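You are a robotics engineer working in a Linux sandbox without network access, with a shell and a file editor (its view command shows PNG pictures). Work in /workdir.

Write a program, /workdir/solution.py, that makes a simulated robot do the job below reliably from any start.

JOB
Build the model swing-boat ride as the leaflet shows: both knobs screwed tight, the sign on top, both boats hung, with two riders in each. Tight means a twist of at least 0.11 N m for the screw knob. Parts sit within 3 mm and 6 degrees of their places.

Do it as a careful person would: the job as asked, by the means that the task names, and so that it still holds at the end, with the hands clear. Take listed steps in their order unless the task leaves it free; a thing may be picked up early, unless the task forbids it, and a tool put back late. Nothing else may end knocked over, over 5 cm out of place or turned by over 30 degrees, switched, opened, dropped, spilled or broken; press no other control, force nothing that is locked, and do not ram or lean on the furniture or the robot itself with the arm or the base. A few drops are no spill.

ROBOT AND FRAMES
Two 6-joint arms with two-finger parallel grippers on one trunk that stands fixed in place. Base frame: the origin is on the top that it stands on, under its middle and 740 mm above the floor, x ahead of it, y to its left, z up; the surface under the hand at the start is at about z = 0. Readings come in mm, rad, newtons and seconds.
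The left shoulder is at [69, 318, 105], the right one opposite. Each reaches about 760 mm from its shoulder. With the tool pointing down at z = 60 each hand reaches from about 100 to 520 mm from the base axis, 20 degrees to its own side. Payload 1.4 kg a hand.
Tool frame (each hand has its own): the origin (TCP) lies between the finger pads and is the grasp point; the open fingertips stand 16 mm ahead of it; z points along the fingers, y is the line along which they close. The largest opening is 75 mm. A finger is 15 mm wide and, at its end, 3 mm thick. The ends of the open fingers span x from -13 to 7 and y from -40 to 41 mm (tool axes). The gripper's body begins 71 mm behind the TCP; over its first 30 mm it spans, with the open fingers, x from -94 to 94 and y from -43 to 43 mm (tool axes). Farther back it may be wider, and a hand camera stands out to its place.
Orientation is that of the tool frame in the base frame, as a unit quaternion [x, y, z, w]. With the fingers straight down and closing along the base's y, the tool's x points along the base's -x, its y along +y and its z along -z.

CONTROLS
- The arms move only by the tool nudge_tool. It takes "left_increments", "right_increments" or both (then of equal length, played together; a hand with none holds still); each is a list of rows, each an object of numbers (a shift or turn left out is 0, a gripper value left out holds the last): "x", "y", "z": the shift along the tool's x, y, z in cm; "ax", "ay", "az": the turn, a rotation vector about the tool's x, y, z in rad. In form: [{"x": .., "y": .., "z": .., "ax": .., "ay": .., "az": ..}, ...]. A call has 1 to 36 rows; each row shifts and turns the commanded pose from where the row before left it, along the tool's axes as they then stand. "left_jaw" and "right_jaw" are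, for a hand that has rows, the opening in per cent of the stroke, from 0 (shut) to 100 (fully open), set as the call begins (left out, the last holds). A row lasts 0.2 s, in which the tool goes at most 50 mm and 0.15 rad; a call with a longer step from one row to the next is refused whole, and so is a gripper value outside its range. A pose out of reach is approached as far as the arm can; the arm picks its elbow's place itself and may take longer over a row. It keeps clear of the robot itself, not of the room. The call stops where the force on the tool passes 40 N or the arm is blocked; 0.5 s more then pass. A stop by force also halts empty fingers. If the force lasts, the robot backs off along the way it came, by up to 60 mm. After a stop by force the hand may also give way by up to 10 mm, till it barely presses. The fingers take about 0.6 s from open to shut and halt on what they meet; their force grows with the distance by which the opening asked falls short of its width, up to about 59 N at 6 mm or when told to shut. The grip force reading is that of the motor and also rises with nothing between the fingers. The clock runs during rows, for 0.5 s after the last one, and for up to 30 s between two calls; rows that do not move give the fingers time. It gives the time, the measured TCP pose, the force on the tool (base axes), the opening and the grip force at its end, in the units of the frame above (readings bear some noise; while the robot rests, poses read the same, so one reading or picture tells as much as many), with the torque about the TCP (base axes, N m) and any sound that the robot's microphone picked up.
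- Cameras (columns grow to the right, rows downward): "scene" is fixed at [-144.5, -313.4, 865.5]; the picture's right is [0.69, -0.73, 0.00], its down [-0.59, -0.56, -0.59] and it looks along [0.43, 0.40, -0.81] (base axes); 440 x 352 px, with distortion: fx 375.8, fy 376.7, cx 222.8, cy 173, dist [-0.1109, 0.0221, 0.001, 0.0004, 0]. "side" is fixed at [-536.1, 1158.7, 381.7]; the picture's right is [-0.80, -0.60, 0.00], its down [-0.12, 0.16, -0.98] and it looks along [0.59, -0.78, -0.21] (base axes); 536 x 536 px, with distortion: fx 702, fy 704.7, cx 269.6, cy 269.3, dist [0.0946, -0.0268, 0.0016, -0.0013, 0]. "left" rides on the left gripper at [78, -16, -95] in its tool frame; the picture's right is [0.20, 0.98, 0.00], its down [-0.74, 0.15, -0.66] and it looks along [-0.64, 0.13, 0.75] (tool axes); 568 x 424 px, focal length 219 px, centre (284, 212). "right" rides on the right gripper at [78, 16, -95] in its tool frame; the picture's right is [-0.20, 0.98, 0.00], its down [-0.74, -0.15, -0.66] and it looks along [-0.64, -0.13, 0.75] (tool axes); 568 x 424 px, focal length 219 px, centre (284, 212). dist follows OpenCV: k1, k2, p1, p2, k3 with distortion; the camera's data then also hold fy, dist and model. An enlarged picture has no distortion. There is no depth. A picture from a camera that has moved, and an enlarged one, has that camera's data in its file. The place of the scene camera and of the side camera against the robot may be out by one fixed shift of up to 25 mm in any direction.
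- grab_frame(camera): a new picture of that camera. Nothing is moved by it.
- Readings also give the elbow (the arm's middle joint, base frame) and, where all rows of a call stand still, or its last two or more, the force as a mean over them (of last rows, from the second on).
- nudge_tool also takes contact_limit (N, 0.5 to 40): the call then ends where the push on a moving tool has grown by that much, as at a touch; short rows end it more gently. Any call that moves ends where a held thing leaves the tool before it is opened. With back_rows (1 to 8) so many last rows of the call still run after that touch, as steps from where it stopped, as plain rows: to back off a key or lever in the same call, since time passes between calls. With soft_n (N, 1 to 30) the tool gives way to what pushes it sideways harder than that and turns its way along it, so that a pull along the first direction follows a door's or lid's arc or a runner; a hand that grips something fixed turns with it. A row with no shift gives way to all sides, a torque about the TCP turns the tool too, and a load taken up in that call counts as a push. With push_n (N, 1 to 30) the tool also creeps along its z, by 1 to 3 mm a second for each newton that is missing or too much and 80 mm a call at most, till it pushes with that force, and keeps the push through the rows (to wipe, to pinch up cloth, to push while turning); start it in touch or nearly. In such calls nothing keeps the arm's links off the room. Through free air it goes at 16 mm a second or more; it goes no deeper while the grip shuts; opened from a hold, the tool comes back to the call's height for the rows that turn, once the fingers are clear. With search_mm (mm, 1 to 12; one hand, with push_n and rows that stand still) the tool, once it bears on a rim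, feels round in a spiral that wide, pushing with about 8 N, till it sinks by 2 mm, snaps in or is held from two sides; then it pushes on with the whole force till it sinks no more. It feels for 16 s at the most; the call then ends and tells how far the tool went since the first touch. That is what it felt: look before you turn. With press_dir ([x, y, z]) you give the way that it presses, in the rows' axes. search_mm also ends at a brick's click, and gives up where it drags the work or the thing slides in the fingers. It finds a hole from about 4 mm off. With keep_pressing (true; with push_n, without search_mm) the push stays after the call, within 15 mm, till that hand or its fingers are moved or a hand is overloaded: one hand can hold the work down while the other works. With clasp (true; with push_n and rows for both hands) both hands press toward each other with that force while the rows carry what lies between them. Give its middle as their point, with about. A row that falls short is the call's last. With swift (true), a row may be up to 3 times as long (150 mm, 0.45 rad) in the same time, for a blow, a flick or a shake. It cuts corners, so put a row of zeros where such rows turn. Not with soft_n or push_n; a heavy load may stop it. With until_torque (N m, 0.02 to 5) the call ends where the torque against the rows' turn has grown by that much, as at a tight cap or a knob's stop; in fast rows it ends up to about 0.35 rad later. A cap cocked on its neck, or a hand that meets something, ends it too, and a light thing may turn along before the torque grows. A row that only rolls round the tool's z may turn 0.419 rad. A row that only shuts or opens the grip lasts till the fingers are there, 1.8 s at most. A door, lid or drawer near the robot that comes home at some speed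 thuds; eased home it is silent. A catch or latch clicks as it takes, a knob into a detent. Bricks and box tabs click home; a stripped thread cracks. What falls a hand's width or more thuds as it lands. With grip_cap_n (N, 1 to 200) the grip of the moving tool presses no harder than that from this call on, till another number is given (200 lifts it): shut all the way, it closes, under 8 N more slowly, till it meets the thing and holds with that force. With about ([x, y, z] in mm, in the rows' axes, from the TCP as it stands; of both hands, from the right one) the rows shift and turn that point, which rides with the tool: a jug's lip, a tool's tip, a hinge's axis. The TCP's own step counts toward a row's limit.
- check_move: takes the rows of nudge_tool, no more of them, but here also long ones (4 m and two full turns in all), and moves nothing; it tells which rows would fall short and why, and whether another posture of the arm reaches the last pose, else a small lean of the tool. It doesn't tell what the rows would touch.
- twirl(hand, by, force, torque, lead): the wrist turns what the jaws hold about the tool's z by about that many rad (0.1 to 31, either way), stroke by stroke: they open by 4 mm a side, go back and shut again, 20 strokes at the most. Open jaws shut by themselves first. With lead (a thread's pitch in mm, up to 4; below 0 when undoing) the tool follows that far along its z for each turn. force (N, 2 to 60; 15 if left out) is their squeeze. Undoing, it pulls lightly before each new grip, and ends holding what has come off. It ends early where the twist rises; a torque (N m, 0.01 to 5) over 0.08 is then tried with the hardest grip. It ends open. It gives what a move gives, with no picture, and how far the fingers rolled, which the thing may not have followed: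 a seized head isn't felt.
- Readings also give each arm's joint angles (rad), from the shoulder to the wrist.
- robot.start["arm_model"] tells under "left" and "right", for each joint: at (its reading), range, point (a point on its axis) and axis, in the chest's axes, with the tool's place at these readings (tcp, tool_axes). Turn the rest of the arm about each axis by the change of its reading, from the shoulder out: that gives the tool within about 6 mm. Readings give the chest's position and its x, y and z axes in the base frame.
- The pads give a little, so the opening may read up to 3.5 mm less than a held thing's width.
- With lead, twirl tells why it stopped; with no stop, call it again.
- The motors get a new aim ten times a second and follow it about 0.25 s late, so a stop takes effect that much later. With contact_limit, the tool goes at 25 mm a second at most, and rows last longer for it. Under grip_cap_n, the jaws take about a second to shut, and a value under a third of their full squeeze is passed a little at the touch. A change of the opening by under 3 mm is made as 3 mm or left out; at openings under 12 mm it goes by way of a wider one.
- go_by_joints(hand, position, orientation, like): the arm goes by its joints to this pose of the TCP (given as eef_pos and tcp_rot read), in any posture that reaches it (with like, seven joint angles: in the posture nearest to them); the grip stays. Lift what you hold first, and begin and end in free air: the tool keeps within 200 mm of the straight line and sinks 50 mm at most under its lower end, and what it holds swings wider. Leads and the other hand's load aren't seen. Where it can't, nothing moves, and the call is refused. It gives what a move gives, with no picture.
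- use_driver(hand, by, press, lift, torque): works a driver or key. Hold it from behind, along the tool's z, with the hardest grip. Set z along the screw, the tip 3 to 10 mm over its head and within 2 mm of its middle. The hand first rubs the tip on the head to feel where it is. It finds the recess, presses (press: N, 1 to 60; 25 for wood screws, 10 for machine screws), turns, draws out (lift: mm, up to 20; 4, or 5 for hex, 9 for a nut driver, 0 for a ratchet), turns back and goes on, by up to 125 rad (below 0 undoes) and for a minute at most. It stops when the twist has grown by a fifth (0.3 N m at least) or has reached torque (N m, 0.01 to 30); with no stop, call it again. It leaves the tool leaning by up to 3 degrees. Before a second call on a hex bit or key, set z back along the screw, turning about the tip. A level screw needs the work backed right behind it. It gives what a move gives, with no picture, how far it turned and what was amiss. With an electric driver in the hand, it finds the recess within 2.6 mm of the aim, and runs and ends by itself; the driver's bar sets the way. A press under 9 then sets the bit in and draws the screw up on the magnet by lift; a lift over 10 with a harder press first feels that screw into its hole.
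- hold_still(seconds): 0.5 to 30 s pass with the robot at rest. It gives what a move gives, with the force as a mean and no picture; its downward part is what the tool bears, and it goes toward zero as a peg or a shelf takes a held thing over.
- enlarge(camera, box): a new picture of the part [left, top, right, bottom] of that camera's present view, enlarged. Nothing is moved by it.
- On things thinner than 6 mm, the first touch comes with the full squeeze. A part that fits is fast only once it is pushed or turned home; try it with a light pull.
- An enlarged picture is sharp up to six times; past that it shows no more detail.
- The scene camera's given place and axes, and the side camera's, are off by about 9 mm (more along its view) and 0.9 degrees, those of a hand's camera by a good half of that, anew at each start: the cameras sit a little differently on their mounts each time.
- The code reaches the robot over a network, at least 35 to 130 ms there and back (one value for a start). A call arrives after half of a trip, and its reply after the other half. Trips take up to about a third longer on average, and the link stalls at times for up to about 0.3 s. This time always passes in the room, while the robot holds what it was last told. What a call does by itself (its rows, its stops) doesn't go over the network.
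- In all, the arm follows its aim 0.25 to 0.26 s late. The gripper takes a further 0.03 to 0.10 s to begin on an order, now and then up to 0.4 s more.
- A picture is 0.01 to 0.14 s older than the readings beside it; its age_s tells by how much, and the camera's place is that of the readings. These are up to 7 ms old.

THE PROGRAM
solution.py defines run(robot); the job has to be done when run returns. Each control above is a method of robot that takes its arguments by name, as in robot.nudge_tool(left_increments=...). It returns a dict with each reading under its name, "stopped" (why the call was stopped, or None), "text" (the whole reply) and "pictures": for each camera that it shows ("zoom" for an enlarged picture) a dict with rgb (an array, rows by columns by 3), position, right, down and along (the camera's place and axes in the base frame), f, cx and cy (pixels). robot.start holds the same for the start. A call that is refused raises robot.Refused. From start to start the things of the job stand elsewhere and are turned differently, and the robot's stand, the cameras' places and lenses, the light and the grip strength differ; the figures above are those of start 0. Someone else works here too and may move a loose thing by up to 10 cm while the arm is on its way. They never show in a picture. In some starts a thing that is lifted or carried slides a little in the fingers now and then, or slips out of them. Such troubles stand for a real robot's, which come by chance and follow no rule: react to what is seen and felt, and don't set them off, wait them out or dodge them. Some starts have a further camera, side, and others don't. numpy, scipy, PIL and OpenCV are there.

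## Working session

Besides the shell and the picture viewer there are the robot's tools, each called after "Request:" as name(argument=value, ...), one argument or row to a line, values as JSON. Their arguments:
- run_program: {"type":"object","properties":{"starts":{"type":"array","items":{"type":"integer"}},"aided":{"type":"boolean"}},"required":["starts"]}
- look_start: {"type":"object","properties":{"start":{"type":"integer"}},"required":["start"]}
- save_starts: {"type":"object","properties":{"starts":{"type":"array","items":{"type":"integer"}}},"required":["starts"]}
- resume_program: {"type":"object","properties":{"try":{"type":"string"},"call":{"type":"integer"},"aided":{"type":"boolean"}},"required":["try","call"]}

Start 0 reads:
time: 0.0
left_eef_pos: [192.3, 628.4, 112.4]
left_tcp_rot: [-0.003, 1.0, 0.003, 0.005]
left_contact_force: [-0.1, 0.3, 0.5]
left_torque: [-0.02, 0.01, -0.02]
left_gripper_width: 75.0
left_finger_force: 0.2
left_joint angles: [-1.082, 0.38, 0.0, 1.417, 1.333, 1.564, -1.077]
left_elbow: [116.0, 404.0, 349.9]
right_eef_pos: [398.9, -294.5, 120.6]
right_tcp_rot: [0.0, 1.0, 0.005, -0.01]
right_contact_force: [0.3, 0.1, 0.4]
right_torque: [0.03, -0.02, -0.03]
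right_gripper_width: 75.0
right_finger_force: 0.0
right_joint angles: [0.009, 0.454, 0.0, 1.286, 1.419, 1.56, 0.009]
right_elbow: [195.9, -299.1, 342.1]
chest position: [0.0, 0.1, 105.1]
chest axes: [[1.0, 0.0, 0.0], [0.0, 1.0, 0.0], [0.0, 0.0, 1.0]]
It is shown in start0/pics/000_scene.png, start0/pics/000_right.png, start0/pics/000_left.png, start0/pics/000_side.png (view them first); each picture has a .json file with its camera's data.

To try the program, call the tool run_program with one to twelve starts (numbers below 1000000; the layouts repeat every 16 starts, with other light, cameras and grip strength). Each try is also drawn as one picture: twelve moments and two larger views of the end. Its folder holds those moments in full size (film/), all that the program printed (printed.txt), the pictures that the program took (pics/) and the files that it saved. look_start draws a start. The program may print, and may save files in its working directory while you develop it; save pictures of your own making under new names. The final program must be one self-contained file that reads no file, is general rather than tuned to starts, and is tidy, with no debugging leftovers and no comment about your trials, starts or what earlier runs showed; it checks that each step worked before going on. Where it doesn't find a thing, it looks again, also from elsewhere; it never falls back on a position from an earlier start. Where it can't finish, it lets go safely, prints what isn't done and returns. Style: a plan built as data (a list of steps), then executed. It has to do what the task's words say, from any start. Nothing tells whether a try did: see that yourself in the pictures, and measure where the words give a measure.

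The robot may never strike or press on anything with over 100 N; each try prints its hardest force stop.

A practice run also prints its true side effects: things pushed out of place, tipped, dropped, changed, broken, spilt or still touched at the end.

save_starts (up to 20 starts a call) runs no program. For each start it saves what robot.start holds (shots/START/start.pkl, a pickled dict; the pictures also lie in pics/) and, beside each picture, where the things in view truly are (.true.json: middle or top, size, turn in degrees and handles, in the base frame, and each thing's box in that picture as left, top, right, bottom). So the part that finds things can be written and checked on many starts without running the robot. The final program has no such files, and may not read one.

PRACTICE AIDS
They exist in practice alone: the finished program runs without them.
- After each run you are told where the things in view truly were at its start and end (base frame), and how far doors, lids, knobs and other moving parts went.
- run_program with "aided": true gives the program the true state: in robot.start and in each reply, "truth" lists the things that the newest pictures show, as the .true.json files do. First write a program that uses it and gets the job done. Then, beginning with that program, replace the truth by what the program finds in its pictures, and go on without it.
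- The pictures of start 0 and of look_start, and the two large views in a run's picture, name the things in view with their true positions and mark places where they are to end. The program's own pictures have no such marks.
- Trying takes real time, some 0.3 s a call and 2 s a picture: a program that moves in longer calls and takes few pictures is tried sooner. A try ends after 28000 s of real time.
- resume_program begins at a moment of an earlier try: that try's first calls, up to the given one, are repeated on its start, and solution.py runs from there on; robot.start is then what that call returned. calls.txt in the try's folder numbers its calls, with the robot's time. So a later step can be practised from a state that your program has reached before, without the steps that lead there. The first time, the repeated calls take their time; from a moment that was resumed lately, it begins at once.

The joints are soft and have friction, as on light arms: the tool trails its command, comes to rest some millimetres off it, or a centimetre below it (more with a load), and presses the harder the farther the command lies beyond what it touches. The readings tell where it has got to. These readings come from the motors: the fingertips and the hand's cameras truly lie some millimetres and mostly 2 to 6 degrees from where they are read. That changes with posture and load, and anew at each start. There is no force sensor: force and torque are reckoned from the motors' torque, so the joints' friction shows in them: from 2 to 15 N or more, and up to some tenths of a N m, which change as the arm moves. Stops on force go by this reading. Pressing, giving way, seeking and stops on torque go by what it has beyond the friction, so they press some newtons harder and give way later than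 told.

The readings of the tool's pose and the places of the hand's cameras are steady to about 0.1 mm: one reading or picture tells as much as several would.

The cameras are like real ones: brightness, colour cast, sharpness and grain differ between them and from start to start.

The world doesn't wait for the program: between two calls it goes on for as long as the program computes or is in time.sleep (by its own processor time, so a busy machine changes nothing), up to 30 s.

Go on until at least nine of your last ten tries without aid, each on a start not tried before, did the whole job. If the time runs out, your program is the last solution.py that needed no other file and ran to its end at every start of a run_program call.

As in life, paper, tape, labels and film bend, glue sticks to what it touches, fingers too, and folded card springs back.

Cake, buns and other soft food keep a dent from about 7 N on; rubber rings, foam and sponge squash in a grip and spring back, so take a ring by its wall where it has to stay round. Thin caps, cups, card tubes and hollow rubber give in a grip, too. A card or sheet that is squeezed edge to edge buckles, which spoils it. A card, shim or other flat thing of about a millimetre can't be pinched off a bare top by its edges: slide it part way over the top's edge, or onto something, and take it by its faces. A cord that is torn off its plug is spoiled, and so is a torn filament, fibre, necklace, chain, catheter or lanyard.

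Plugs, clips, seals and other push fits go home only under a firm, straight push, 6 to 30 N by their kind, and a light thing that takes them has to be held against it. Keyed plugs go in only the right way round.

```bash
cd /workdir; ls -laR . | head -50; cat start0/pics/*.json; nproc; free -g; python3 -c "import cv2, numpy, scipy; print(cv2.__version__, numpy.__version__, scipy.__version__)"
```

```text
.:
total 16
drwxr-xr-x  4 agent agent 4096 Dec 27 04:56 .
drwxr-xr-x 22 root  root  4096 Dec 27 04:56 ..
drwxr-xr-x  2 agent agent 4096 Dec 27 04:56 pics
drwxr-xr-x  3 agent agent 4096 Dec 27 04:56 start0

./pics:
total 8
drwxr-xr-x 2 agent agent 4096 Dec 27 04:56 .
drwxr-xr-x 4 agent agent 4096 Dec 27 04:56 ..

./start0:
total 12
drwxr-xr-x 3 agent agent 4096 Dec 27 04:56 .
drwxr-xr-x 4 agent agent 4096 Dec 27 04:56 ..
drwxr-xr-x 2 agent agent 4096 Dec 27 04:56 pics

./start0/pics:
total 1276
drwxr-xr-x 2 agent agent   4096 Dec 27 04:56 .
drwxr-xr-x 3 agent agent   4096 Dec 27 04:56 ..
-rw-r--r-- 1 agent agent    194 Jan  1  1970 000_left.json
-rw-r--r-- 1 agent agent 293566 Jan  1  1970 000_left.png
-rw-r--r-- 1 agent agent    197 Jan  1  1970 000_right.json
-rw-r--r-- 1 agent agent 262096 Jan  1  1970 000_right.png
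-rw-r--r-- 1 agent agent    270 Jan  1  1970 000_scene.json
-rw-r--r-- 1 agent agent 248311 Jan  1  1970 000_scene.png
-rw-r--r-- 1 agent agent    276 Jan  1  1970 000_side.json
-rw-r--r-- 1 agent agent 475125 Jan  1  1970 000_side.png
{"position": [113.0, 610.9, 206.1], "right": [-0.2078, 0.9782, 0.0022], "down": [0.7314, 0.1539, 0.6643], "along": [0.6495, 0.1397, -0.7474], "f": 219.2, "cx": 284.0, "cy": 212.0, "age_s": 0.03}{"position": [323.4, -281.1, 217.3], "right": [0.2032, 0.9791, 0.0058], "down": [0.7514, -0.1598, 0.6404], "along": [0.6279, -0.1257, -0.7681], "f": 219.2, "cx": 284.0, "cy": 212.0, "age_s": 0.028}{"position": [-144.5, -313.4, 865.5], "right": [0.688, -0.7257, 0.0], "down": [-0.5875, -0.557, -0.587], "along": [0.426, 0.4039, -0.8096], "f": 375.8, "cx": 222.8, "cy": 173.0, "fy": 376.7, "dist": [-0.1109, 0.0221, 0.001, 0.0004, 0], "model": "radial", "age_s": 0.083}{"position": [-536.1, 1158.7, 381.7], "right": [-0.7976, -0.6032, 0.0], "down": [-0.1247, 0.1649, -0.9784], "along": [0.5902, -0.7803, -0.2068], "f": 702.0, "cx": 269.6, "cy": 269.3, "fy": 704.7, "dist": [0.0946, -0.0268, 0.0016, -0.0013, 0], "model": "radial", "age_s": 0.11}2
               total        used        free      shared  buff/cache   available
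Mem:               3           0           3           0           0           3
Swap:              0           0           0
4.12.0 2.3.5 1.16.1
```

View /workdir/start0/pics/000_scene.png

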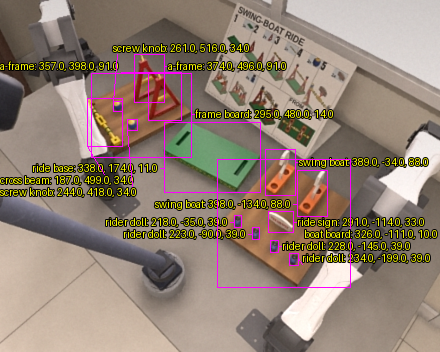

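View /workdir/start0/pics/000_right.png

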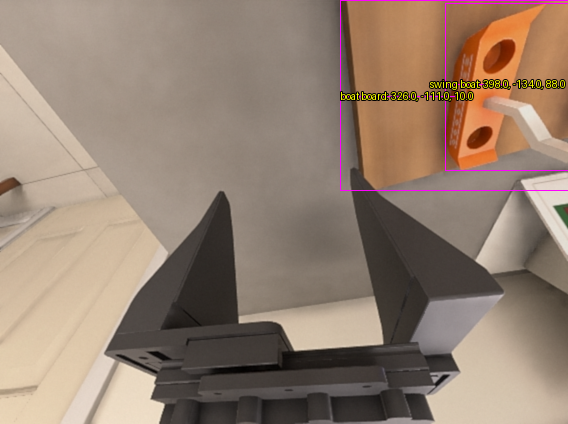

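View /workdir/start0/pics/000_left.png

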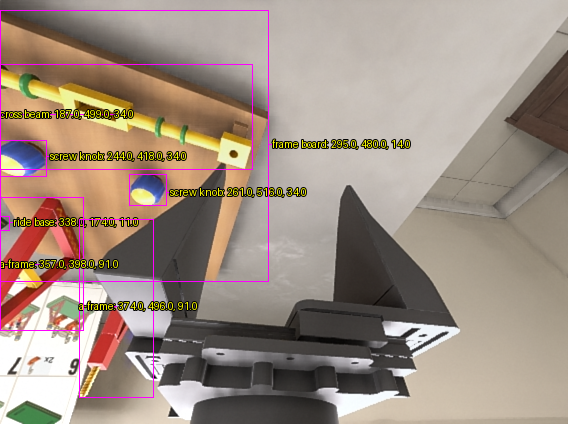

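View /workdir/start0/pics/000_side.png

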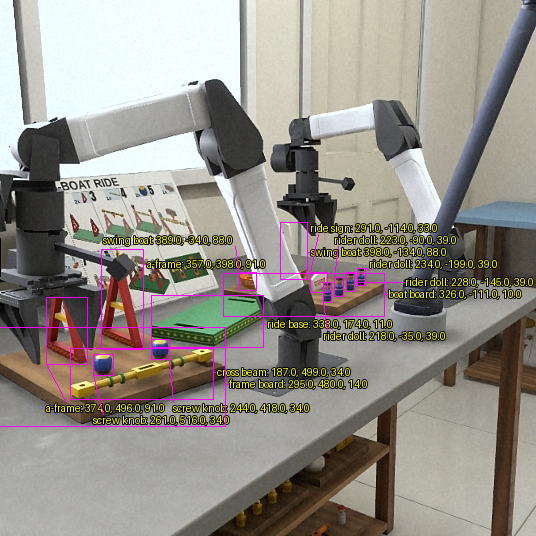

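Request:
save_starts(
  starts=[0,1,2,3,4,5,6,7,8,9,10,11,12,13,14,15],
)

```text
shots/0: start.pkl, pics/000_scene.true.json, pics/000_right.true.json, pics/000_left.true.json, pics/000_side.true.json
shots/1: start.pkl, pics/000_scene.true.json, pics/000_right.true.json, pics/000_left.true.json, pics/000_side.true.json
shots/2: start.pkl, pics/000_scene.true.json, pics/000_right.true.json, pics/000_left.true.json, pics/000_side.true.json
shots/3: start.pkl, pics/000_scene.true.json, pics/000_right.true.json, pics/000_left.true.json, pics/000_side.true.json
shots/4: start.pkl, pics/000_scene.true.json, pics/000_right.true.json, pics/000_left.true.json, pics/000_side.true.json
shots/5: start.pkl, pics/000_scene.true.json, pics/000_right.true.json, pics/000_left.true.json, pics/000_side.true.json
shots/6: start.pkl, pics/000_scene.true.json, pics/000_right.true.json, pics/000_left.true.json, pics/000_side.true.json
shots/7: start.pkl, pics/000_scene.true.json, pics/000_right.true.json, pics/000_left.true.json, pics/000_side.true.json
shots/8: start.pkl, pics/000_scene.true.json, pics/000_right.true.json, pics/000_left.true.json, pics/000_side.true.json
shots/9: start.pkl, pics/000_scene.true.json, pics/000_right.true.json, pics/000_left.true.json, pics/000_side.true.json
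shots/10: start.pkl, pics/000_scene.true.json, pics/000_right.true.json, pics/000_left.true.json, pics/000_side.true.json
shots/11: start.pkl, pics/000_scene.true.json, pics/000_right.true.json, pics/000_left.true.json, pics/000_side.true.json
shots/12: start.pkl, pics/000_scene.true.json, pics/000_right.true.json, pics/000_left.true.json, pics/000_side.true.json
shots/13: start.pkl, pics/000_scene.true.json, pics/000_right.true.json, pics/000_left.true.json, pics/000_side.true.json
shots/14: start.pkl, pics/000_scene.true.json, pics/000_right.true.json, pics/000_left.true.json, pics/000_side.true.json
shots/15: start.pkl, pics/000_scene.true.json, pics/000_right.true.json, pics/000_left.true.json, pics/000_side.true.json
```

```bash
cd /workdir; ls -R shots/0; cat shots/0/pics/000_scene.true.json; echo; python3 -c "
import pickle
d=pickle.load(open('shots/0/start.pkl','rb'))
for k,v in d.items():
    if k=='pictures':
        for c,p in v.items():
            print(c,{a:(b if a!='rgb' else b.shape) for a,b in p.items()})
    else: print(k,repr(v))
"
```

```text
shots/0:
pics
start.pkl

shots/0/pics:
000_left.json
000_left.png
000_left.true.json
000_right.json
000_right.png
000_right.true.json
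000_scene.json
000_scene.png
000_scene.true.json
000_side.json
000_side.png
000_side.true.json
{"time_s": 0.0, "things": [{"name": "ride base", "centre": [338.0, 174.0, 11.0], "size": [250.0, 130.0, 22.0], "yaw": -79.0, "tilt": 0, "foot_top_z": [0.0, 22.0], "box": [164, 122, 260, 192]}, {"name": "a-frame", "centre": [374.0, 496.0, 91.0], "size": [12.0, 113.0, 170.0], "yaw": -100.0, "tilt": 0, "foot_top_z": [6.0, 176.0], "box": [134, 54, 164, 102]}, {"name": "a-frame", "centre": [357.0, 398.0, 91.0], "size": [12.0, 113.0, 170.0], "yaw": -100.0, "tilt": 0, "foot_top_z": [6.0, 176.0], "box": [148, 72, 181, 120]}, {"name": "cross beam", "centre": [187.0, 499.0, 34.0], "size": [224.0, 22.0, 16.0], "yaw": -100.0, "tilt": 0, "foot_top_z": [26.0, 42.0], "box": [87, 98, 122, 146]}, {"name": "swing boat", "centre": [389.0, -34.0, 88.0], "size": [30.0, 94.0, 135.0], "yaw": -85.0, "tilt": 0, "foot_top_z": [20.0, 155.0], "box": [265, 149, 295, 195]}, {"name": "swing boat", "centre": [398.0, -134.0, 88.0], "size": [30.0, 94.0, 135.0], "yaw": -85.0, "tilt": 0, "foot_top_z": [20.0, 155.0], "box": [297, 170, 327, 216]}, {"name": "rider doll", "centre": [218.0, -35.0, 39.0], "size": [18.0, 18.0, 39.0], "yaw": -85.0, "tilt": 0, "foot_top_z": [20.0, 59.0], "box": [234, 215, 241, 227]}, {"name": "rider doll", "centre": [223.0, -90.0, 39.0], "size": [18.0, 18.0, 39.0], "yaw": -85.0, "tilt": 0, "foot_top_z": [20.0, 59.0], "box": [252, 227, 259, 239]}, {"name": "rider doll", "centre": [228.0, -145.0, 39.0], "size": [18.0, 18.0, 39.0], "yaw": -85.0, "tilt": 0, "foot_top_z": [20.0, 59.0], "box": [270, 240, 278, 252]}, {"name": "rider doll", "centre": [234.0, -199.0, 39.0], "size": [18.0, 18.0, 39.0], "yaw": -85.0, "tilt": 0, "foot_top_z": [20.0, 59.0], "box": [289, 253, 298, 265]}, {"name": "ride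 sign", "centre": [291.0, -114.0, 33.0], "size": [68.0, 6.0, 47.0], "yaw": -85.0, "tilt": 0, "foot_top_z": [9.0, 56.0], "box": [268, 211, 293, 232]}, {"name": "screw knob", "centre": [261.0, 516.0, 34.0], "size": [26.0, 26.0, 28.0], "yaw": -100.0, "tilt": 0, "foot_top_z": [20.0, 48.0], "box": [113, 101, 122, 111]}, {"name": "screw knob", "centre": [244.0, 418.0, 34.0], "size": [26.0, 26.0, 28.0], "yaw": -100.0, "tilt": 0, "foot_top_z": [20.0, 48.0], "box": [127, 119, 137, 130]}, {"name": "frame board", "centre": [295.0, 480.0, 14.0], "size": [240.0, 280.0, 28.0], "yaw": -100.0, "tilt": 0, "foot_top_z": [0.0, 28.0], "box": [91, 73, 191, 157]}, {"name": "boat board", "centre": [326.0, -111.0, 10.0], "size": [240.0, 280.0, 20.0], "yaw": -85.0, "tilt": 0, "foot_top_z": [0.0, 20.0], "box": [217, 159, 350, 287]}]}
stopped None
text 'time: 0.0\nleft_eef_pos: [192.3, 628.4, 112.4]\nleft_tcp_rot: [-0.003, 1.0, 0.003, 0.005]\nleft_contact_force: [-0.1, 0.3, 0.5]\nleft_torque: [-0.02, 0.01, -0.02]\nleft_gripper_width: 75.0\nleft_finger_force: 0.2\nleft_joint angles: [-1.082, 0.38, 0.0, 1.417, 1.333, 1.564, -1.077]\nleft_elbow: [116.0, 404.0, 349.9]\nright_eef_pos: [398.9, -294.5, 120.6]\nright_tcp_rot: [0.0, 1.0, 0.005, -0.01]\nright_contact_force: [0.3, 0.1, 0.4]\nright_torque: [0.03, -0.02, -0.03]\nright_gripper_width: 75.0\nright_finger_force: 0.0\nright_joint angles: [0.009, 0.454, 0.0, 1.286, 1.419, 1.56, 0.009]\nright_elbow: [195.9, -299.1, 342.1]\nchest position: [0.0, 0.1, 105.1]\nchest axes: [[1.0, 0.0, 0.0], [0.0, 1.0, 0.0], [0.0, 0.0, 1.0]]'
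time 0.0
left_eef_pos [192.3, 628.4, 112.4]
left_tcp_rot [-0.003, 1.0, 0.003, 0.005]
left_contact_force [-0.1, 0.3, 0.5]
left_torque [-0.02, 0.01, -0.02]
left_gripper_width 75.0
left_finger_force 0.2
left_joint angles [-1.082, 0.38, 0.0, 1.417, 1.333, 1.564, -1.077]
left_elbow [116.0, 404.0, 349.9]
right_eef_pos [398.9, -294.5, 120.6]
right_tcp_rot [0.0, 1.0, 0.005, -0.01]
right_contact_force [0.3, 0.1, 0.4]
right_torque [0.03, -0.02, -0.03]
right_gripper_width 75.0
right_finger_force 0.0
right_joint angles [0.009, 0.454, 0.0, 1.286, 1.419, 1.56, 0.009]
right_elbow [195.9, -299.1, 342.1]
chest position [0.0, 0.1, 105.1]
chest axes [[1.0, 0.0, 0.0], [0.0, 1.0, 0.0], [0.0, 0.0, 1.0]]
scene {'position': array([-144.5, -313.4,  865.5]), 'right': array([ 0.688 , -0.7257,  0.    ]), 'down': array([-0.5875, -0.557 , -0.587 ]), 'along': array([ 0.426 ,  0.4039, -0.8096]), 'f': 375.8, 'cx': 222.8, 'cy': 173.0, 'fy': 376.7, 'dist': array([-0.1109,  0.0221,  0.001 ,  0.0004,  0.    ]), 'model': 'radial', 'age_s': 0.083, 'rgb': (352, 440, 3)}
right {'position': array([ 323.4, -281.1,  217.3]), 'right': array([0.2032, 0.9791, 0.0058]), 'down': array([ 0.7514, -0.1598,  0.6404]), 'along': array([ 0.6279, -0.1257, -0.7681]), 'f': 219.2, 'cx': 284.0, 'cy': 212.0, 'age_s': 0.028, 'rgb': (424, 568, 3)}
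left {'position': array([113. , 610.9, 206.1]), 'right': array([-0.2078,  0.9782,  0.0022]), 'down': array([0.7314, 0.1539, 0.6643]), 'along': array([ 0.6495,  0.1397, -0.7474]), 'f': 219.2, 'cx': 284.0, 'cy': 212.0, 'age_s': 0.03, 'rgb': (424, 568, 3)}
side {'position': array([-536.1, 1158.7,  381.7]), 'right': array([-0.7976, -0.6032,  0.    ]), 'down': array([-0.1247,  0.1649, -0.9784]), 'along': array([ 0.5902, -0.7803, -0.2068]), 'f': 702.0, 'cx': 269.6, 'cy': 269.3, 'fy': 704.7, 'dist': array([ 0.0946, -0.0268,  0.0016, -0.0013,  0.    ]), 'model': 'radial', 'age_s': 0.11, 'rgb': (536, 536, 3)}
arm_model {'left': {'at': [-1.08176, 0.38118, 0.0, 1.41791, 1.33273, 1.56329, -1.07634], 'range': [[-2.58309, 3.01942], [-1.53589, 2.05949], [0.0, 0.0], [0.03491, 3.05433], [-1.53589, 1.53589], [0.03491, 3.10669], [-2.05949, 2.05949]], 'point': [[60.0, 300.0, -40.9], [69.4, 317.6, 0.0], [69.4, 317.6, 0.0], [115.5, 404.3, 245.1], [234.0, 627.0, 248.1], [252.9, 662.5, 174.5], [234.7, 627.8, 138.8]], 'axis': [[0.0, 0.0, -1.0], [-0.8828, 0.4698, 0.0], [0.0, 0.0, 0.0], [-0.8828, 0.4698, 0.0], [-0.8828, 0.4698, 0.0], [0.4697, 0.8827, 0.0097], [-0.0111, -0.0051, 0.9999]], 'slides': [False, False, False, False, False, False, False], 'tcp': [192.2, 628.3, 7.3], 'tool_axes': [[-0.9999, -0.0054, -0.0112], [-0.0055, 1.0, 0.0051], [0.0111, 0.0051, -0.9999]]}, 'right': {'at': [0.00942, 0.45379, 0.0, 1.28683, 1.41965, 1.5598, 0.0096], 'range': [[-2.58309, 3.01942], [-1.53589, 2.05949], [0.0, 0.0], [0.03491, 3.05433], [-1.53589, 1.53589], [0.03491, 3.10669], [-2.05949, 2.05949]], 'point': [[60.0, -300.0, -40.9], [80.0, -299.8, 0.0], [80.0, -299.8, 0.0], [195.7, -298.7, 237.3], [447.3, -296.3, 255.0], [485.4, -296.0, 180.3], [445.3, -296.0, 145.7]], 'axis': [[0.0, 0.0, 1.0], [-0.0095, 1.0, 0.0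], [0.0, 0.0, 0.0], [-0.0095, 1.0, 0.0], [-0.0095, 1.0, 0.0], [-0.9998, -0.0095, 0.0188], [-0.0189, 0.0108, -0.9998]], 'slides': [False, False, False, False, False, False, False], 'tcp': [398.8, -294.5, 15.6], 'tool_axes': [[-0.9998, 0.0001, 0.0189], [0.0003, 0.9999, 0.0108], [-0.0189, 0.0108, -0.9998]]}}
```

```bash
cd /workdir; python3 -c "
import json,pickle
import numpy as np
np.set_printoptions(precision=2,suppress=True)
for s in range(16):
    d=pickle.load(open(f'shots/{s}/start.pkl','rb'))
    print('==',s,d['left_eef_pos'],d['right_eef_pos'],list(d['pictures']), d['pictures']['scene']['position'],d['pictures']['scene']['along'],d['pictures']['scene']['f'],d['pictures']['scene']['rgb'].shape,d['pictures']['left']['f'],d['pictures']['left']['rgb'].shape, d['arm_model']['left']['point'][0])
    t=json.load(open(f'shots/{s}/pics/000_scene.true.json'))
    for th in t['things']:
        print('   ',th['name'],th['centre'],th['size'],th['yaw'],th['foot_top_z'])
"
python3 -c "
from PIL import Image
ims=[Image.open(f'shots/{s}/pics/000_scene.png') for s in range(16)]
print([i.size for i in ims])
W=Image.new('RGB',(440*4,352*4))
for k,i in enumerate(ims): W.paste(i.resize((440,352)),((k%4)*440,(k//4)*352))
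W.save('/tmp/scenes.png')
"
```

```text
== 0 [192.3, 628.4, 112.4] [398.9, -294.5, 120.6] ['scene', 'right', 'left', 'side'] [-144.5 -313.4  865.5] [ 0.43  0.4  -0.81] 375.8 (352, 440, 3) 219.2 (424, 568, 3) [60.0, 300.0, -40.9]
    ride base [338.0, 174.0, 11.0] [250.0, 130.0, 22.0] -79.0 [0.0, 22.0]
    a-frame [374.0, 496.0, 91.0] [12.0, 113.0, 170.0] -100.0 [6.0, 176.0]
    a-frame [357.0, 398.0, 91.0] [12.0, 113.0, 170.0] -100.0 [6.0, 176.0]
    cross beam [187.0, 499.0, 34.0] [224.0, 22.0, 16.0] -100.0 [26.0, 42.0]
    swing boat [389.0, -34.0, 88.0] [30.0, 94.0, 135.0] -85.0 [20.0, 155.0]
    swing boat [398.0, -134.0, 88.0] [30.0, 94.0, 135.0] -85.0 [20.0, 155.0]
    rider doll [218.0, -35.0, 39.0] [18.0, 18.0, 39.0] -85.0 [20.0, 59.0]
    rider doll [223.0, -90.0, 39.0] [18.0, 18.0, 39.0] -85.0 [20.0, 59.0]
    rider doll [228.0, -145.0, 39.0] [18.0, 18.0, 39.0] -85.0 [20.0, 59.0]
    rider doll [234.0, -199.0, 39.0] [18.0, 18.0, 39.0] -85.0 [20.0, 59.0]
    ride sign [291.0, -114.0, 33.0] [68.0, 6.0, 47.0] -85.0 [9.0, 56.0]
    screw knob [261.0, 516.0, 34.0] [26.0, 26.0, 28.0] -100.0 [20.0, 48.0]
    screw knob [244.0, 418.0, 34.0] [26.0, 26.0, 28.0] -100.0 [20.0, 48.0]
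    frame board [295.0, 480.0, 14.0] [240.0, 280.0, 28.0] -100.0 [0.0, 28.0]
    boat board [326.0, -111.0, 10.0] [240.0, 280.0, 20.0] -85.0 [0.0, 20.0]
== 1 [398.5, 294.6, 114.2] [398.8, -294.2, 121.1] ['scene', 'right', 'left', 'side'] [-255.2  845.9  711.8] [ 0.48 -0.59 -0.65] 372.7 (352, 440, 3) 219.2 (424, 568, 3) [60.0, 300.0, -40.9]
    ride base [274.0, 270.0, 11.0] [250.0, 130.0, 22.0] -81.0 [0.0, 22.0]
    a-frame [329.0, 589.0, 91.0] [12.0, 113.0, 170.0] -87.0 [6.0, 176.0]
    a-frame [334.0, 490.0, 91.0] [12.0, 113.0, 170.0] -87.0 [6.0, 176.0]
    cross beam [146.0, 550.0, 34.0] [224.0, 22.0, 16.0] -87.0 [26.0, 42.0]
    swing boat [350.0, 55.0, 88.0] [30.0, 94.0, 135.0] -90.0 [20.0, 155.0]
    swing boat [350.0, -45.0, 88.0] [30.0, 94.0, 135.0] -90.0 [20.0, 155.0]
    rider doll [180.0, 70.0, 39.0] [18.0, 18.0, 39.0] -90.0 [20.0, 59.0]
    rider doll [180.0, 15.0, 39.0] [18.0, 18.0, 39.0] -90.0 [20.0, 59.0]
    rider doll [180.0, -40.0, 39.0] [18.0, 18.0, 39.0] -90.0 [20.0, 59.0]
    rider doll [180.0, -95.0, 39.0] [18.0, 18.0, 39.0] -90.0 [20.0, 59.0]
    ride sign [245.0, -15.0, 33.0] [68.0, 6.0, 47.0] -90.0 [9.0, 56.0]
    screw knob [214.0, 584.0, 34.0] [26.0, 26.0, 28.0] -87.0 [20.0, 48.0]
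    screw knob [219.0, 484.0, 34.0] [26.0, 26.0, 28.0] -87.0 [20.0, 48.0]
    swing-boat ride leaflet [545.0, 254.0, 133.0] [420.0, 193.0, 265.0] -91.0 [0.0, 265.0]
    frame board [256.0, 556.0, 14.0] [240.0, 280.0, 28.0] -87.0 [0.0, 28.0]
    boat board [280.0, -15.0, 10.0] [240.0, 280.0, 20.0] -90.0 [0.0, 20.0]
== 2 [399.1, 294.7, 122.9] [398.1, -292.6, 127.6] ['scene', 'right', 'left', 'side'] [551.  551.5 846.5] [-0.4  -0.49 -0.78] 336.9 (352, 440, 3) 219.2 (424, 568, 3) [60.0, 300.0, -40.9]
    ride base [336.0, 77.0, 11.0] [250.0, 130.0, 22.0] -89.0 [0.0, 22.0]
    a-frame [380.0, 386.0, 91.0] [12.0, 113.0, 170.0] -93.0 [6.0, 176.0]
    a-frame [375.0, 286.0, 91.0] [12.0, 113.0, 170.0] -93.0 [6.0, 176.0]
    cross beam [194.0, 365.0, 34.0] [224.0, 22.0, 16.0] -93.0 [26.0, 42.0]
    swing boat [395.0, -138.0, 88.0] [30.0, 94.0, 135.0] -87.0 [20.0, 155.0]
    swing boat [401.0, -238.0, 88.0] [30.0, 94.0, 135.0] -87.0 [20.0, 155.0]
    rider doll [224.0, -133.0, 39.0] [18.0, 18.0, 39.0] -87.0 [20.0, 59.0]
    rider doll [227.0, -188.0, 39.0] [18.0, 18.0, 39.0] -87.0 [20.0, 59.0]
    rider doll [231.0, -243.0, 39.0] [18.0, 18.0, 39.0] -87.0 [20.0, 59.0]
    rider doll [234.0, -298.0, 39.0] [18.0, 18.0, 39.0] -87.0 [20.0, 59.0]
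    ride sign [294.0, -214.0, 33.0] [68.0, 6.0, 47.0] -87.0 [9.0, 56.0]
    screw knob [265.0, 392.0, 34.0] [26.0, 26.0, 28.0] -93.0 [20.0, 48.0]
    screw knob [260.0, 292.0, 34.0] [26.0, 26.0, 28.0] -93.0 [20.0, 48.0]
    boat board [329.0, -212.0, 10.0] [240.0, 280.0, 20.0] -87.0 [0.0, 20.0]
    frame board [304.0, 360.0, 14.0] [240.0, 280.0, 28.0] -93.0 [0.0, 28.0]
    swing-boat ride leaflet [612.0, 62.0, 133.0] [420.0, 193.0, 265.0] -91.0 [0.0, 265.0]
== 3 [188.6, 623.3, 120.6] [398.5, -294.5, 121.0] ['scene', 'right', 'left', 'side'] [ -73.8 -286.6  912.4] [ 0.28  0.43 -0.86] 351.5 (352, 440, 3) 219.2 (424, 568, 3) [60.0, 300.0, -40.9]
    ride base [325.0, 174.0, 11.0] [250.0, 130.0, 22.0] -90.0 [0.0, 22.0]
    a-frame [397.0, 476.0, 91.0] [12.0, 113.0, 170.0] -95.0 [6.0, 176.0]
    a-frame [388.0, 376.0, 91.0] [12.0, 113.0, 170.0] -95.0 [6.0, 176.0]
    cross beam [210.0, 461.0, 34.0] [224.0, 22.0, 16.0] -95.0 [26.0, 42.0]
    swing boat [400.0, -45.0, 88.0] [30.0, 94.0, 135.0] -90.0 [20.0, 155.0]
    swing boat [400.0, -145.0, 88.0] [30.0, 94.0, 135.0] -90.0 [20.0, 155.0]
    rider doll [230.0, -30.0, 39.0] [18.0, 18.0, 39.0] -90.0 [20.0, 59.0]
    rider doll [230.0, -85.0, 39.0] [18.0, 18.0, 39.0] -90.0 [20.0, 59.0]
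    rider doll [230.0, -140.0, 39.0] [18.0, 18.0, 39.0] -90.0 [20.0, 59.0]
    rider doll [230.0, -195.0, 39.0] [18.0, 18.0, 39.0] -90.0 [20.0, 59.0]
    ride sign [295.0, -115.0, 33.0] [68.0, 6.0, 47.0] -90.0 [9.0, 56.0]
    screw knob [282.0, 485.0, 34.0] [26.0, 26.0, 28.0] -95.0 [20.0, 48.0]
    screw knob [273.0, 386.0, 34.0] [26.0, 26.0, 28.0] -95.0 [20.0, 48.0]
    boat board [330.0, -115.0, 10.0] [240.0, 280.0, 20.0] -90.0 [0.0, 20.0]
    frame board [319.0, 452.0, 14.0] [240.0, 280.0, 28.0] -95.0 [0.0, 28.0]
== 4 [188.3, 627.7, 116.6] [398.3, -294.6, 120.5] ['scene', 'right', 'left', 'side'] [-126.  -303.   875.8] [ 0.41  0.39 -0.82] 364.5 (352, 440, 3) 219.2 (424, 568, 3) [60.0, 300.0, -40.9]
    ride base [285.0, 182.0, 11.0] [250.0, 130.0, 22.0] -89.0 [0.0, 22.0]
    a-frame [368.0, 519.0, 91.0] [12.0, 113.0, 170.0] -77.0 [6.0, 176.0]
    a-frame [390.0, 422.0, 91.0] [12.0, 113.0, 170.0] -77.0 [6.0, 176.0]
    cross beam [194.0, 447.0, 34.0] [224.0, 22.0, 16.0] -77.0 [26.0, 42.0]
    swing boat [399.0, -34.0, 88.0] [30.0, 94.0, 135.0] -93.0 [20.0, 155.0]
    swing boat [394.0, -134.0, 88.0] [30.0, 94.0, 135.0] -93.0 [20.0, 155.0]
    rider doll [230.0, -11.0, 39.0] [18.0, 18.0, 39.0] -93.0 [20.0, 59.0]
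    rider doll [227.0, -66.0, 39.0] [18.0, 18.0, 39.0] -93.0 [20.0, 59.0]
    rider doll [225.0, -121.0, 39.0] [18.0, 18.0, 39.0] -93.0 [20.0, 59.0]
    rider doll [222.0, -176.0, 39.0] [18.0, 18.0, 39.0] -93.0 [20.0, 59.0]
    ride sign [291.0, -99.0, 33.0] [68.0, 6.0, 47.0] -93.0 [9.0, 56.0]
    screw knob [256.0, 493.0, 34.0] [26.0, 26.0, 28.0] -77.0 [20.0, 48.0]
    screw knob [279.0, 395.0, 34.0] [26.0, 26.0, 28.0] -77.0 [20.0, 48.0]
    frame board [301.0, 473.0, 14.0] [240.0, 280.0, 28.0] -77.0 [0.0, 28.0]
    boat board [326.0, -101.0, 10.0] [240.0, 280.0, 20.0] -93.0 [0.0, 20.0]
== 5 [399.2, 294.9, 112.8] [400.6, -294.7, 119.3] ['scene', 'right', 'left', 'side'] [ 445.6 1215.6  892.5] [-0.22 -0.75 -0.63] 424.0 (352, 440, 3) 219.2 (424, 568, 3) [60.0, 300.0, -40.9]
    ride base [297.0, 271.0, 11.0] [250.0, 130.0, 22.0] -97.0 [0.0, 22.0]
    a-frame [384.0, 596.0, 91.0] [12.0, 113.0, 170.0] -82.0 [6.0, 176.0]
    a-frame [397.0, 497.0, 91.0] [12.0, 113.0, 170.0] -82.0 [6.0, 176.0]
    cross beam [205.0, 542.0, 34.0] [224.0, 22.0, 16.0] -82.0 [26.0, 42.0]
    swing boat [400.0, 57.0, 88.0] [30.0, 94.0, 135.0] -88.0 [20.0, 155.0]
    swing boat [404.0, -43.0, 88.0] [30.0, 94.0, 135.0] -88.0 [20.0, 155.0]
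    rider doll [229.0, 65.0, 39.0] [18.0, 18.0, 39.0] -88.0 [20.0, 59.0]
    rider doll [231.0, 10.0, 39.0] [18.0, 18.0, 39.0] -88.0 [20.0, 59.0]
    rider doll [234.0, -45.0, 39.0] [18.0, 18.0, 39.0] -88.0 [20.0, 59.0]
    rider doll [236.0, -100.0, 39.0] [18.0, 18.0, 39.0] -88.0 [20.0, 59.0]
    ride sign [298.0, -18.0, 33.0] [68.0, 6.0, 47.0] -88.0 [9.0, 56.0]
    screw knob [270.0, 581.0, 34.0] [26.0, 26.0, 28.0] -82.0 [20.0, 48.0]
    screw knob [283.0, 482.0, 34.0] [26.0, 26.0, 28.0] -82.0 [20.0, 48.0]
    swing-boat ride leaflet [598.0, 305.0, 133.0] [420.0, 193.0, 265.0] -91.0 [0.0, 265.0]
    frame board [314.0, 557.0, 14.0] [240.0, 280.0, 28.0] -82.0 [0.0, 28.0]
    boat board [333.0, -16.0, 10.0] [240.0, 280.0, 20.0] -88.0 [0.0, 20.0]
== 6 [187.0, 628.3, 119.3] [397.4, -294.3, 120.9] ['scene', 'right', 'left', 'side'] [-262.3 -317.   765.3] [ 0.49  0.5  -0.72] 366.2 (352, 440, 3) 219.2 (424, 568, 3) [60.0, 300.0, -40.9]
    ride base [263.0, 163.0, 11.0] [250.0, 130.0, 22.0] -107.0 [0.0, 22.0]
    a-frame [395.0, 508.0, 91.0] [12.0, 113.0, 170.0] -84.0 [6.0, 176.0]
    a-frame [406.0, 409.0, 91.0] [12.0, 113.0, 170.0] -84.0 [6.0, 176.0]
    cross beam [214.0, 458.0, 34.0] [224.0, 22.0, 16.0] -84.0 [26.0, 42.0]
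    swing boat [395.0, -78.0, 88.0] [30.0, 94.0, 135.0] -86.0 [20.0, 155.0]
    swing boat [402.0, -177.0, 88.0] [30.0, 94.0, 135.0] -86.0 [20.0, 155.0]
    rider doll [225.0, -74.0, 39.0] [18.0, 18.0, 39.0] -86.0 [20.0, 59.0]
    rider doll [229.0, -129.0, 39.0] [18.0, 18.0, 39.0] -86.0 [20.0, 59.0]
    rider doll [232.0, -184.0, 39.0] [18.0, 18.0, 39.0] -86.0 [20.0, 59.0]
    rider doll [236.0, -239.0, 39.0] [18.0, 18.0, 39.0] -86.0 [20.0, 59.0]
    ride sign [295.0, -155.0, 33.0] [68.0, 6.0, 47.0] -86.0 [9.0, 56.0]
    screw knob [280.0, 495.0, 34.0] [26.0, 26.0, 28.0] -84.0 [20.0, 48.0]
    screw knob [292.0, 396.0, 34.0] [26.0, 26.0, 28.0] -84.0 [20.0, 48.0]
    boat board [330.0, -152.0, 10.0] [240.0, 280.0, 20.0] -86.0 [0.0, 20.0]
    frame board [323.0, 470.0, 14.0] [240.0, 280.0, 28.0] -84.0 [0.0, 28.0]
== 7 [393.4, 295.7, 120.3] [397.9, -294.3, 120.9] ['scene', 'right', 'left', 'side'] [223.2 954.1 736.9] [-0.04 -0.71 -0.71] 308.2 (352, 440, 3) 219.2 (424, 568, 3) [60.0, 300.0, -40.9]
    ride base [308.0, 291.0, 11.0] [250.0, 130.0, 22.0] -67.0 [0.0, 22.0]
    a-frame [387.0, 611.0, 91.0] [12.0, 113.0, 170.0] -88.0 [6.0, 176.0]
    a-frame [391.0, 511.0, 91.0] [12.0, 113.0, 170.0] -88.0 [6.0, 176.0]
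    cross beam [203.0, 575.0, 34.0] [224.0, 22.0, 16.0] -88.0 [26.0, 42.0]
    swing boat [399.0, 33.0, 88.0] [30.0, 94.0, 135.0] -92.0 [20.0, 155.0]
    swing boat [395.0, -67.0, 88.0] [30.0, 94.0, 135.0] -92.0 [20.0, 155.0]
    rider doll [229.0, 54.0, 39.0] [18.0, 18.0, 39.0] -92.0 [20.0, 59.0]
    rider doll [227.0, -1.0, 39.0] [18.0, 18.0, 39.0] -92.0 [20.0, 59.0]
    rider doll [225.0, -56.0, 39.0] [18.0, 18.0, 39.0] -92.0 [20.0, 59.0]
    rider doll [223.0, -111.0, 39.0] [18.0, 18.0, 39.0] -92.0 [20.0, 59.0]
    ride sign [291.0, -33.0, 33.0] [68.0, 6.0, 47.0] -92.0 [9.0, 56.0]
    screw knob [272.0, 607.0, 34.0] [26.0, 26.0, 28.0] -88.0 [20.0, 48.0]
    screw knob [276.0, 508.0, 34.0] [26.0, 26.0, 28.0] -88.0 [20.0, 48.0]
    swing-boat ride leaflet [602.0, 234.0, 133.0] [420.0, 193.0, 265.0] -90.0 [0.0, 265.0]
    boat board [326.0, -34.0, 10.0] [240.0, 280.0, 20.0] -92.0 [0.0, 20.0]
    frame board [313.0, 579.0, 14.0] [240.0, 280.0, 28.0] -88.0 [0.0, 28.0]
== 8 [393.5, 295.6, 118.5] [400.3, -295.1, 120.1] ['scene', 'right', 'left', 'side'] [ 478.4 -359.1  884.7] [-0.36  0.5  -0.78] 346.9 (352, 440, 3) 219.2 (424, 568, 3) [60.0, 300.0, -40.9]
    ride base [229.0, 178.0, 11.0] [250.0, 130.0, 22.0] -91.0 [0.0, 22.0]
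    a-frame [345.0, 497.0, 91.0] [12.0, 113.0, 170.0] -99.0 [6.0, 176.0]
    a-frame [328.0, 398.0, 91.0] [12.0, 113.0, 170.0] -99.0 [6.0, 176.0]
    cross beam [157.0, 497.0, 34.0] [224.0, 22.0, 16.0] -99.0 [26.0, 42.0]
    swing boat [345.0, -23.0, 88.0] [30.0, 94.0, 135.0] -88.0 [20.0, 155.0]
    swing boat [348.0, -123.0, 88.0] [30.0, 94.0, 135.0] -88.0 [20.0, 155.0]
    rider doll [175.0, -13.0, 39.0] [18.0, 18.0, 39.0] -88.0 [20.0, 59.0]
    rider doll [177.0, -68.0, 39.0] [18.0, 18.0, 39.0] -88.0 [20.0, 59.0]
    rider doll [178.0, -123.0, 39.0] [18.0, 18.0, 39.0] -88.0 [20.0, 59.0]
    rider doll [180.0, -178.0, 39.0] [18.0, 18.0, 39.0] -88.0 [20.0, 59.0]
    ride sign [242.0, -96.0, 33.0] [68.0, 6.0, 47.0] -88.0 [9.0, 56.0]
    screw knob [231.0, 515.0, 34.0] [26.0, 26.0, 28.0] -99.0 [20.0, 48.0]
    screw knob [215.0, 417.0, 34.0] [26.0, 26.0, 28.0] -99.0 [20.0, 48.0]
    swing-boat ride leaflet [556.0, 150.0, 133.0] [420.0, 193.0, 265.0] -92.0 [0.0, 265.0]
    frame board [266.0, 479.0, 14.0] [240.0, 280.0, 28.0] -99.0 [0.0, 28.0]
    boat board [277.0, -95.0, 10.0] [240.0, 280.0, 20.0] -88.0 [0.0, 20.0]
== 9 [188.5, 629.7, 112.6] [399.4, -294.9, 121.1] ['scene', 'right', 'left', 'side'] [602.5 867.8 635.7] [-0.41 -0.72 -0.56] 396.3 (352, 440, 3) 219.2 (424, 568, 3) [60.0, 300.0, -40.9]
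    ride base [292.0, 173.0, 11.0] [250.0, 130.0, 22.0] -85.0 [0.0, 22.0]
    a-frame [378.0, 476.0, 91.0] [12.0, 113.0, 170.0] -90.0 [6.0, 176.0]
    a-frame [379.0, 376.0, 91.0] [12.0, 113.0, 170.0] -90.0 [6.0, 176.0]
    cross beam [193.0, 445.0, 34.0] [224.0, 22.0, 16.0] -90.0 [26.0, 42.0]
    swing boat [404.0, -62.0, 88.0] [30.0, 94.0, 135.0] -91.0 [20.0, 155.0]
    swing boat [403.0, -162.0, 88.0] [30.0, 94.0, 135.0] -91.0 [20.0, 155.0]
    rider doll [235.0, -45.0, 39.0] [18.0, 18.0, 39.0] -91.0 [20.0, 59.0]
    rider doll [234.0, -100.0, 39.0] [18.0, 18.0, 39.0] -91.0 [20.0, 59.0]
    rider doll [233.0, -155.0, 39.0] [18.0, 18.0, 39.0] -91.0 [20.0, 59.0]
    rider doll [233.0, -210.0, 39.0] [18.0, 18.0, 39.0] -91.0 [20.0, 59.0]
    ride sign [299.0, -130.0, 33.0] [68.0, 6.0, 47.0] -91.0 [9.0, 56.0]
    screw knob [263.0, 475.0, 34.0] [26.0, 26.0, 28.0] -90.0 [20.0, 48.0]
    screw knob [264.0, 375.0, 34.0] [26.0, 26.0, 28.0] -90.0 [20.0, 48.0]
    boat board [334.0, -131.0, 10.0] [240.0, 280.0, 20.0] -91.0 [0.0, 20.0]
    frame board [303.0, 445.0, 14.0] [240.0, 280.0, 28.0] -90.0 [0.0, 28.0]
[(440, 352), (440, 352), (440, 352), (440, 352), (440, 352), (440, 352), (440, 352), (440, 352), (440, 352), (440, 352), (440, 352), (440, 352), (440, 352), (440, 352), (440, 352), (440, 352)]Traceback (most recent call last):
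  File "<string>", line 10, in <module>
    print('   ',th['name'],th['centre'],th['size'],th['yaw'],th['foot_top_z'])
                                        ~~^^^^^^^^
KeyError: 'size'
```

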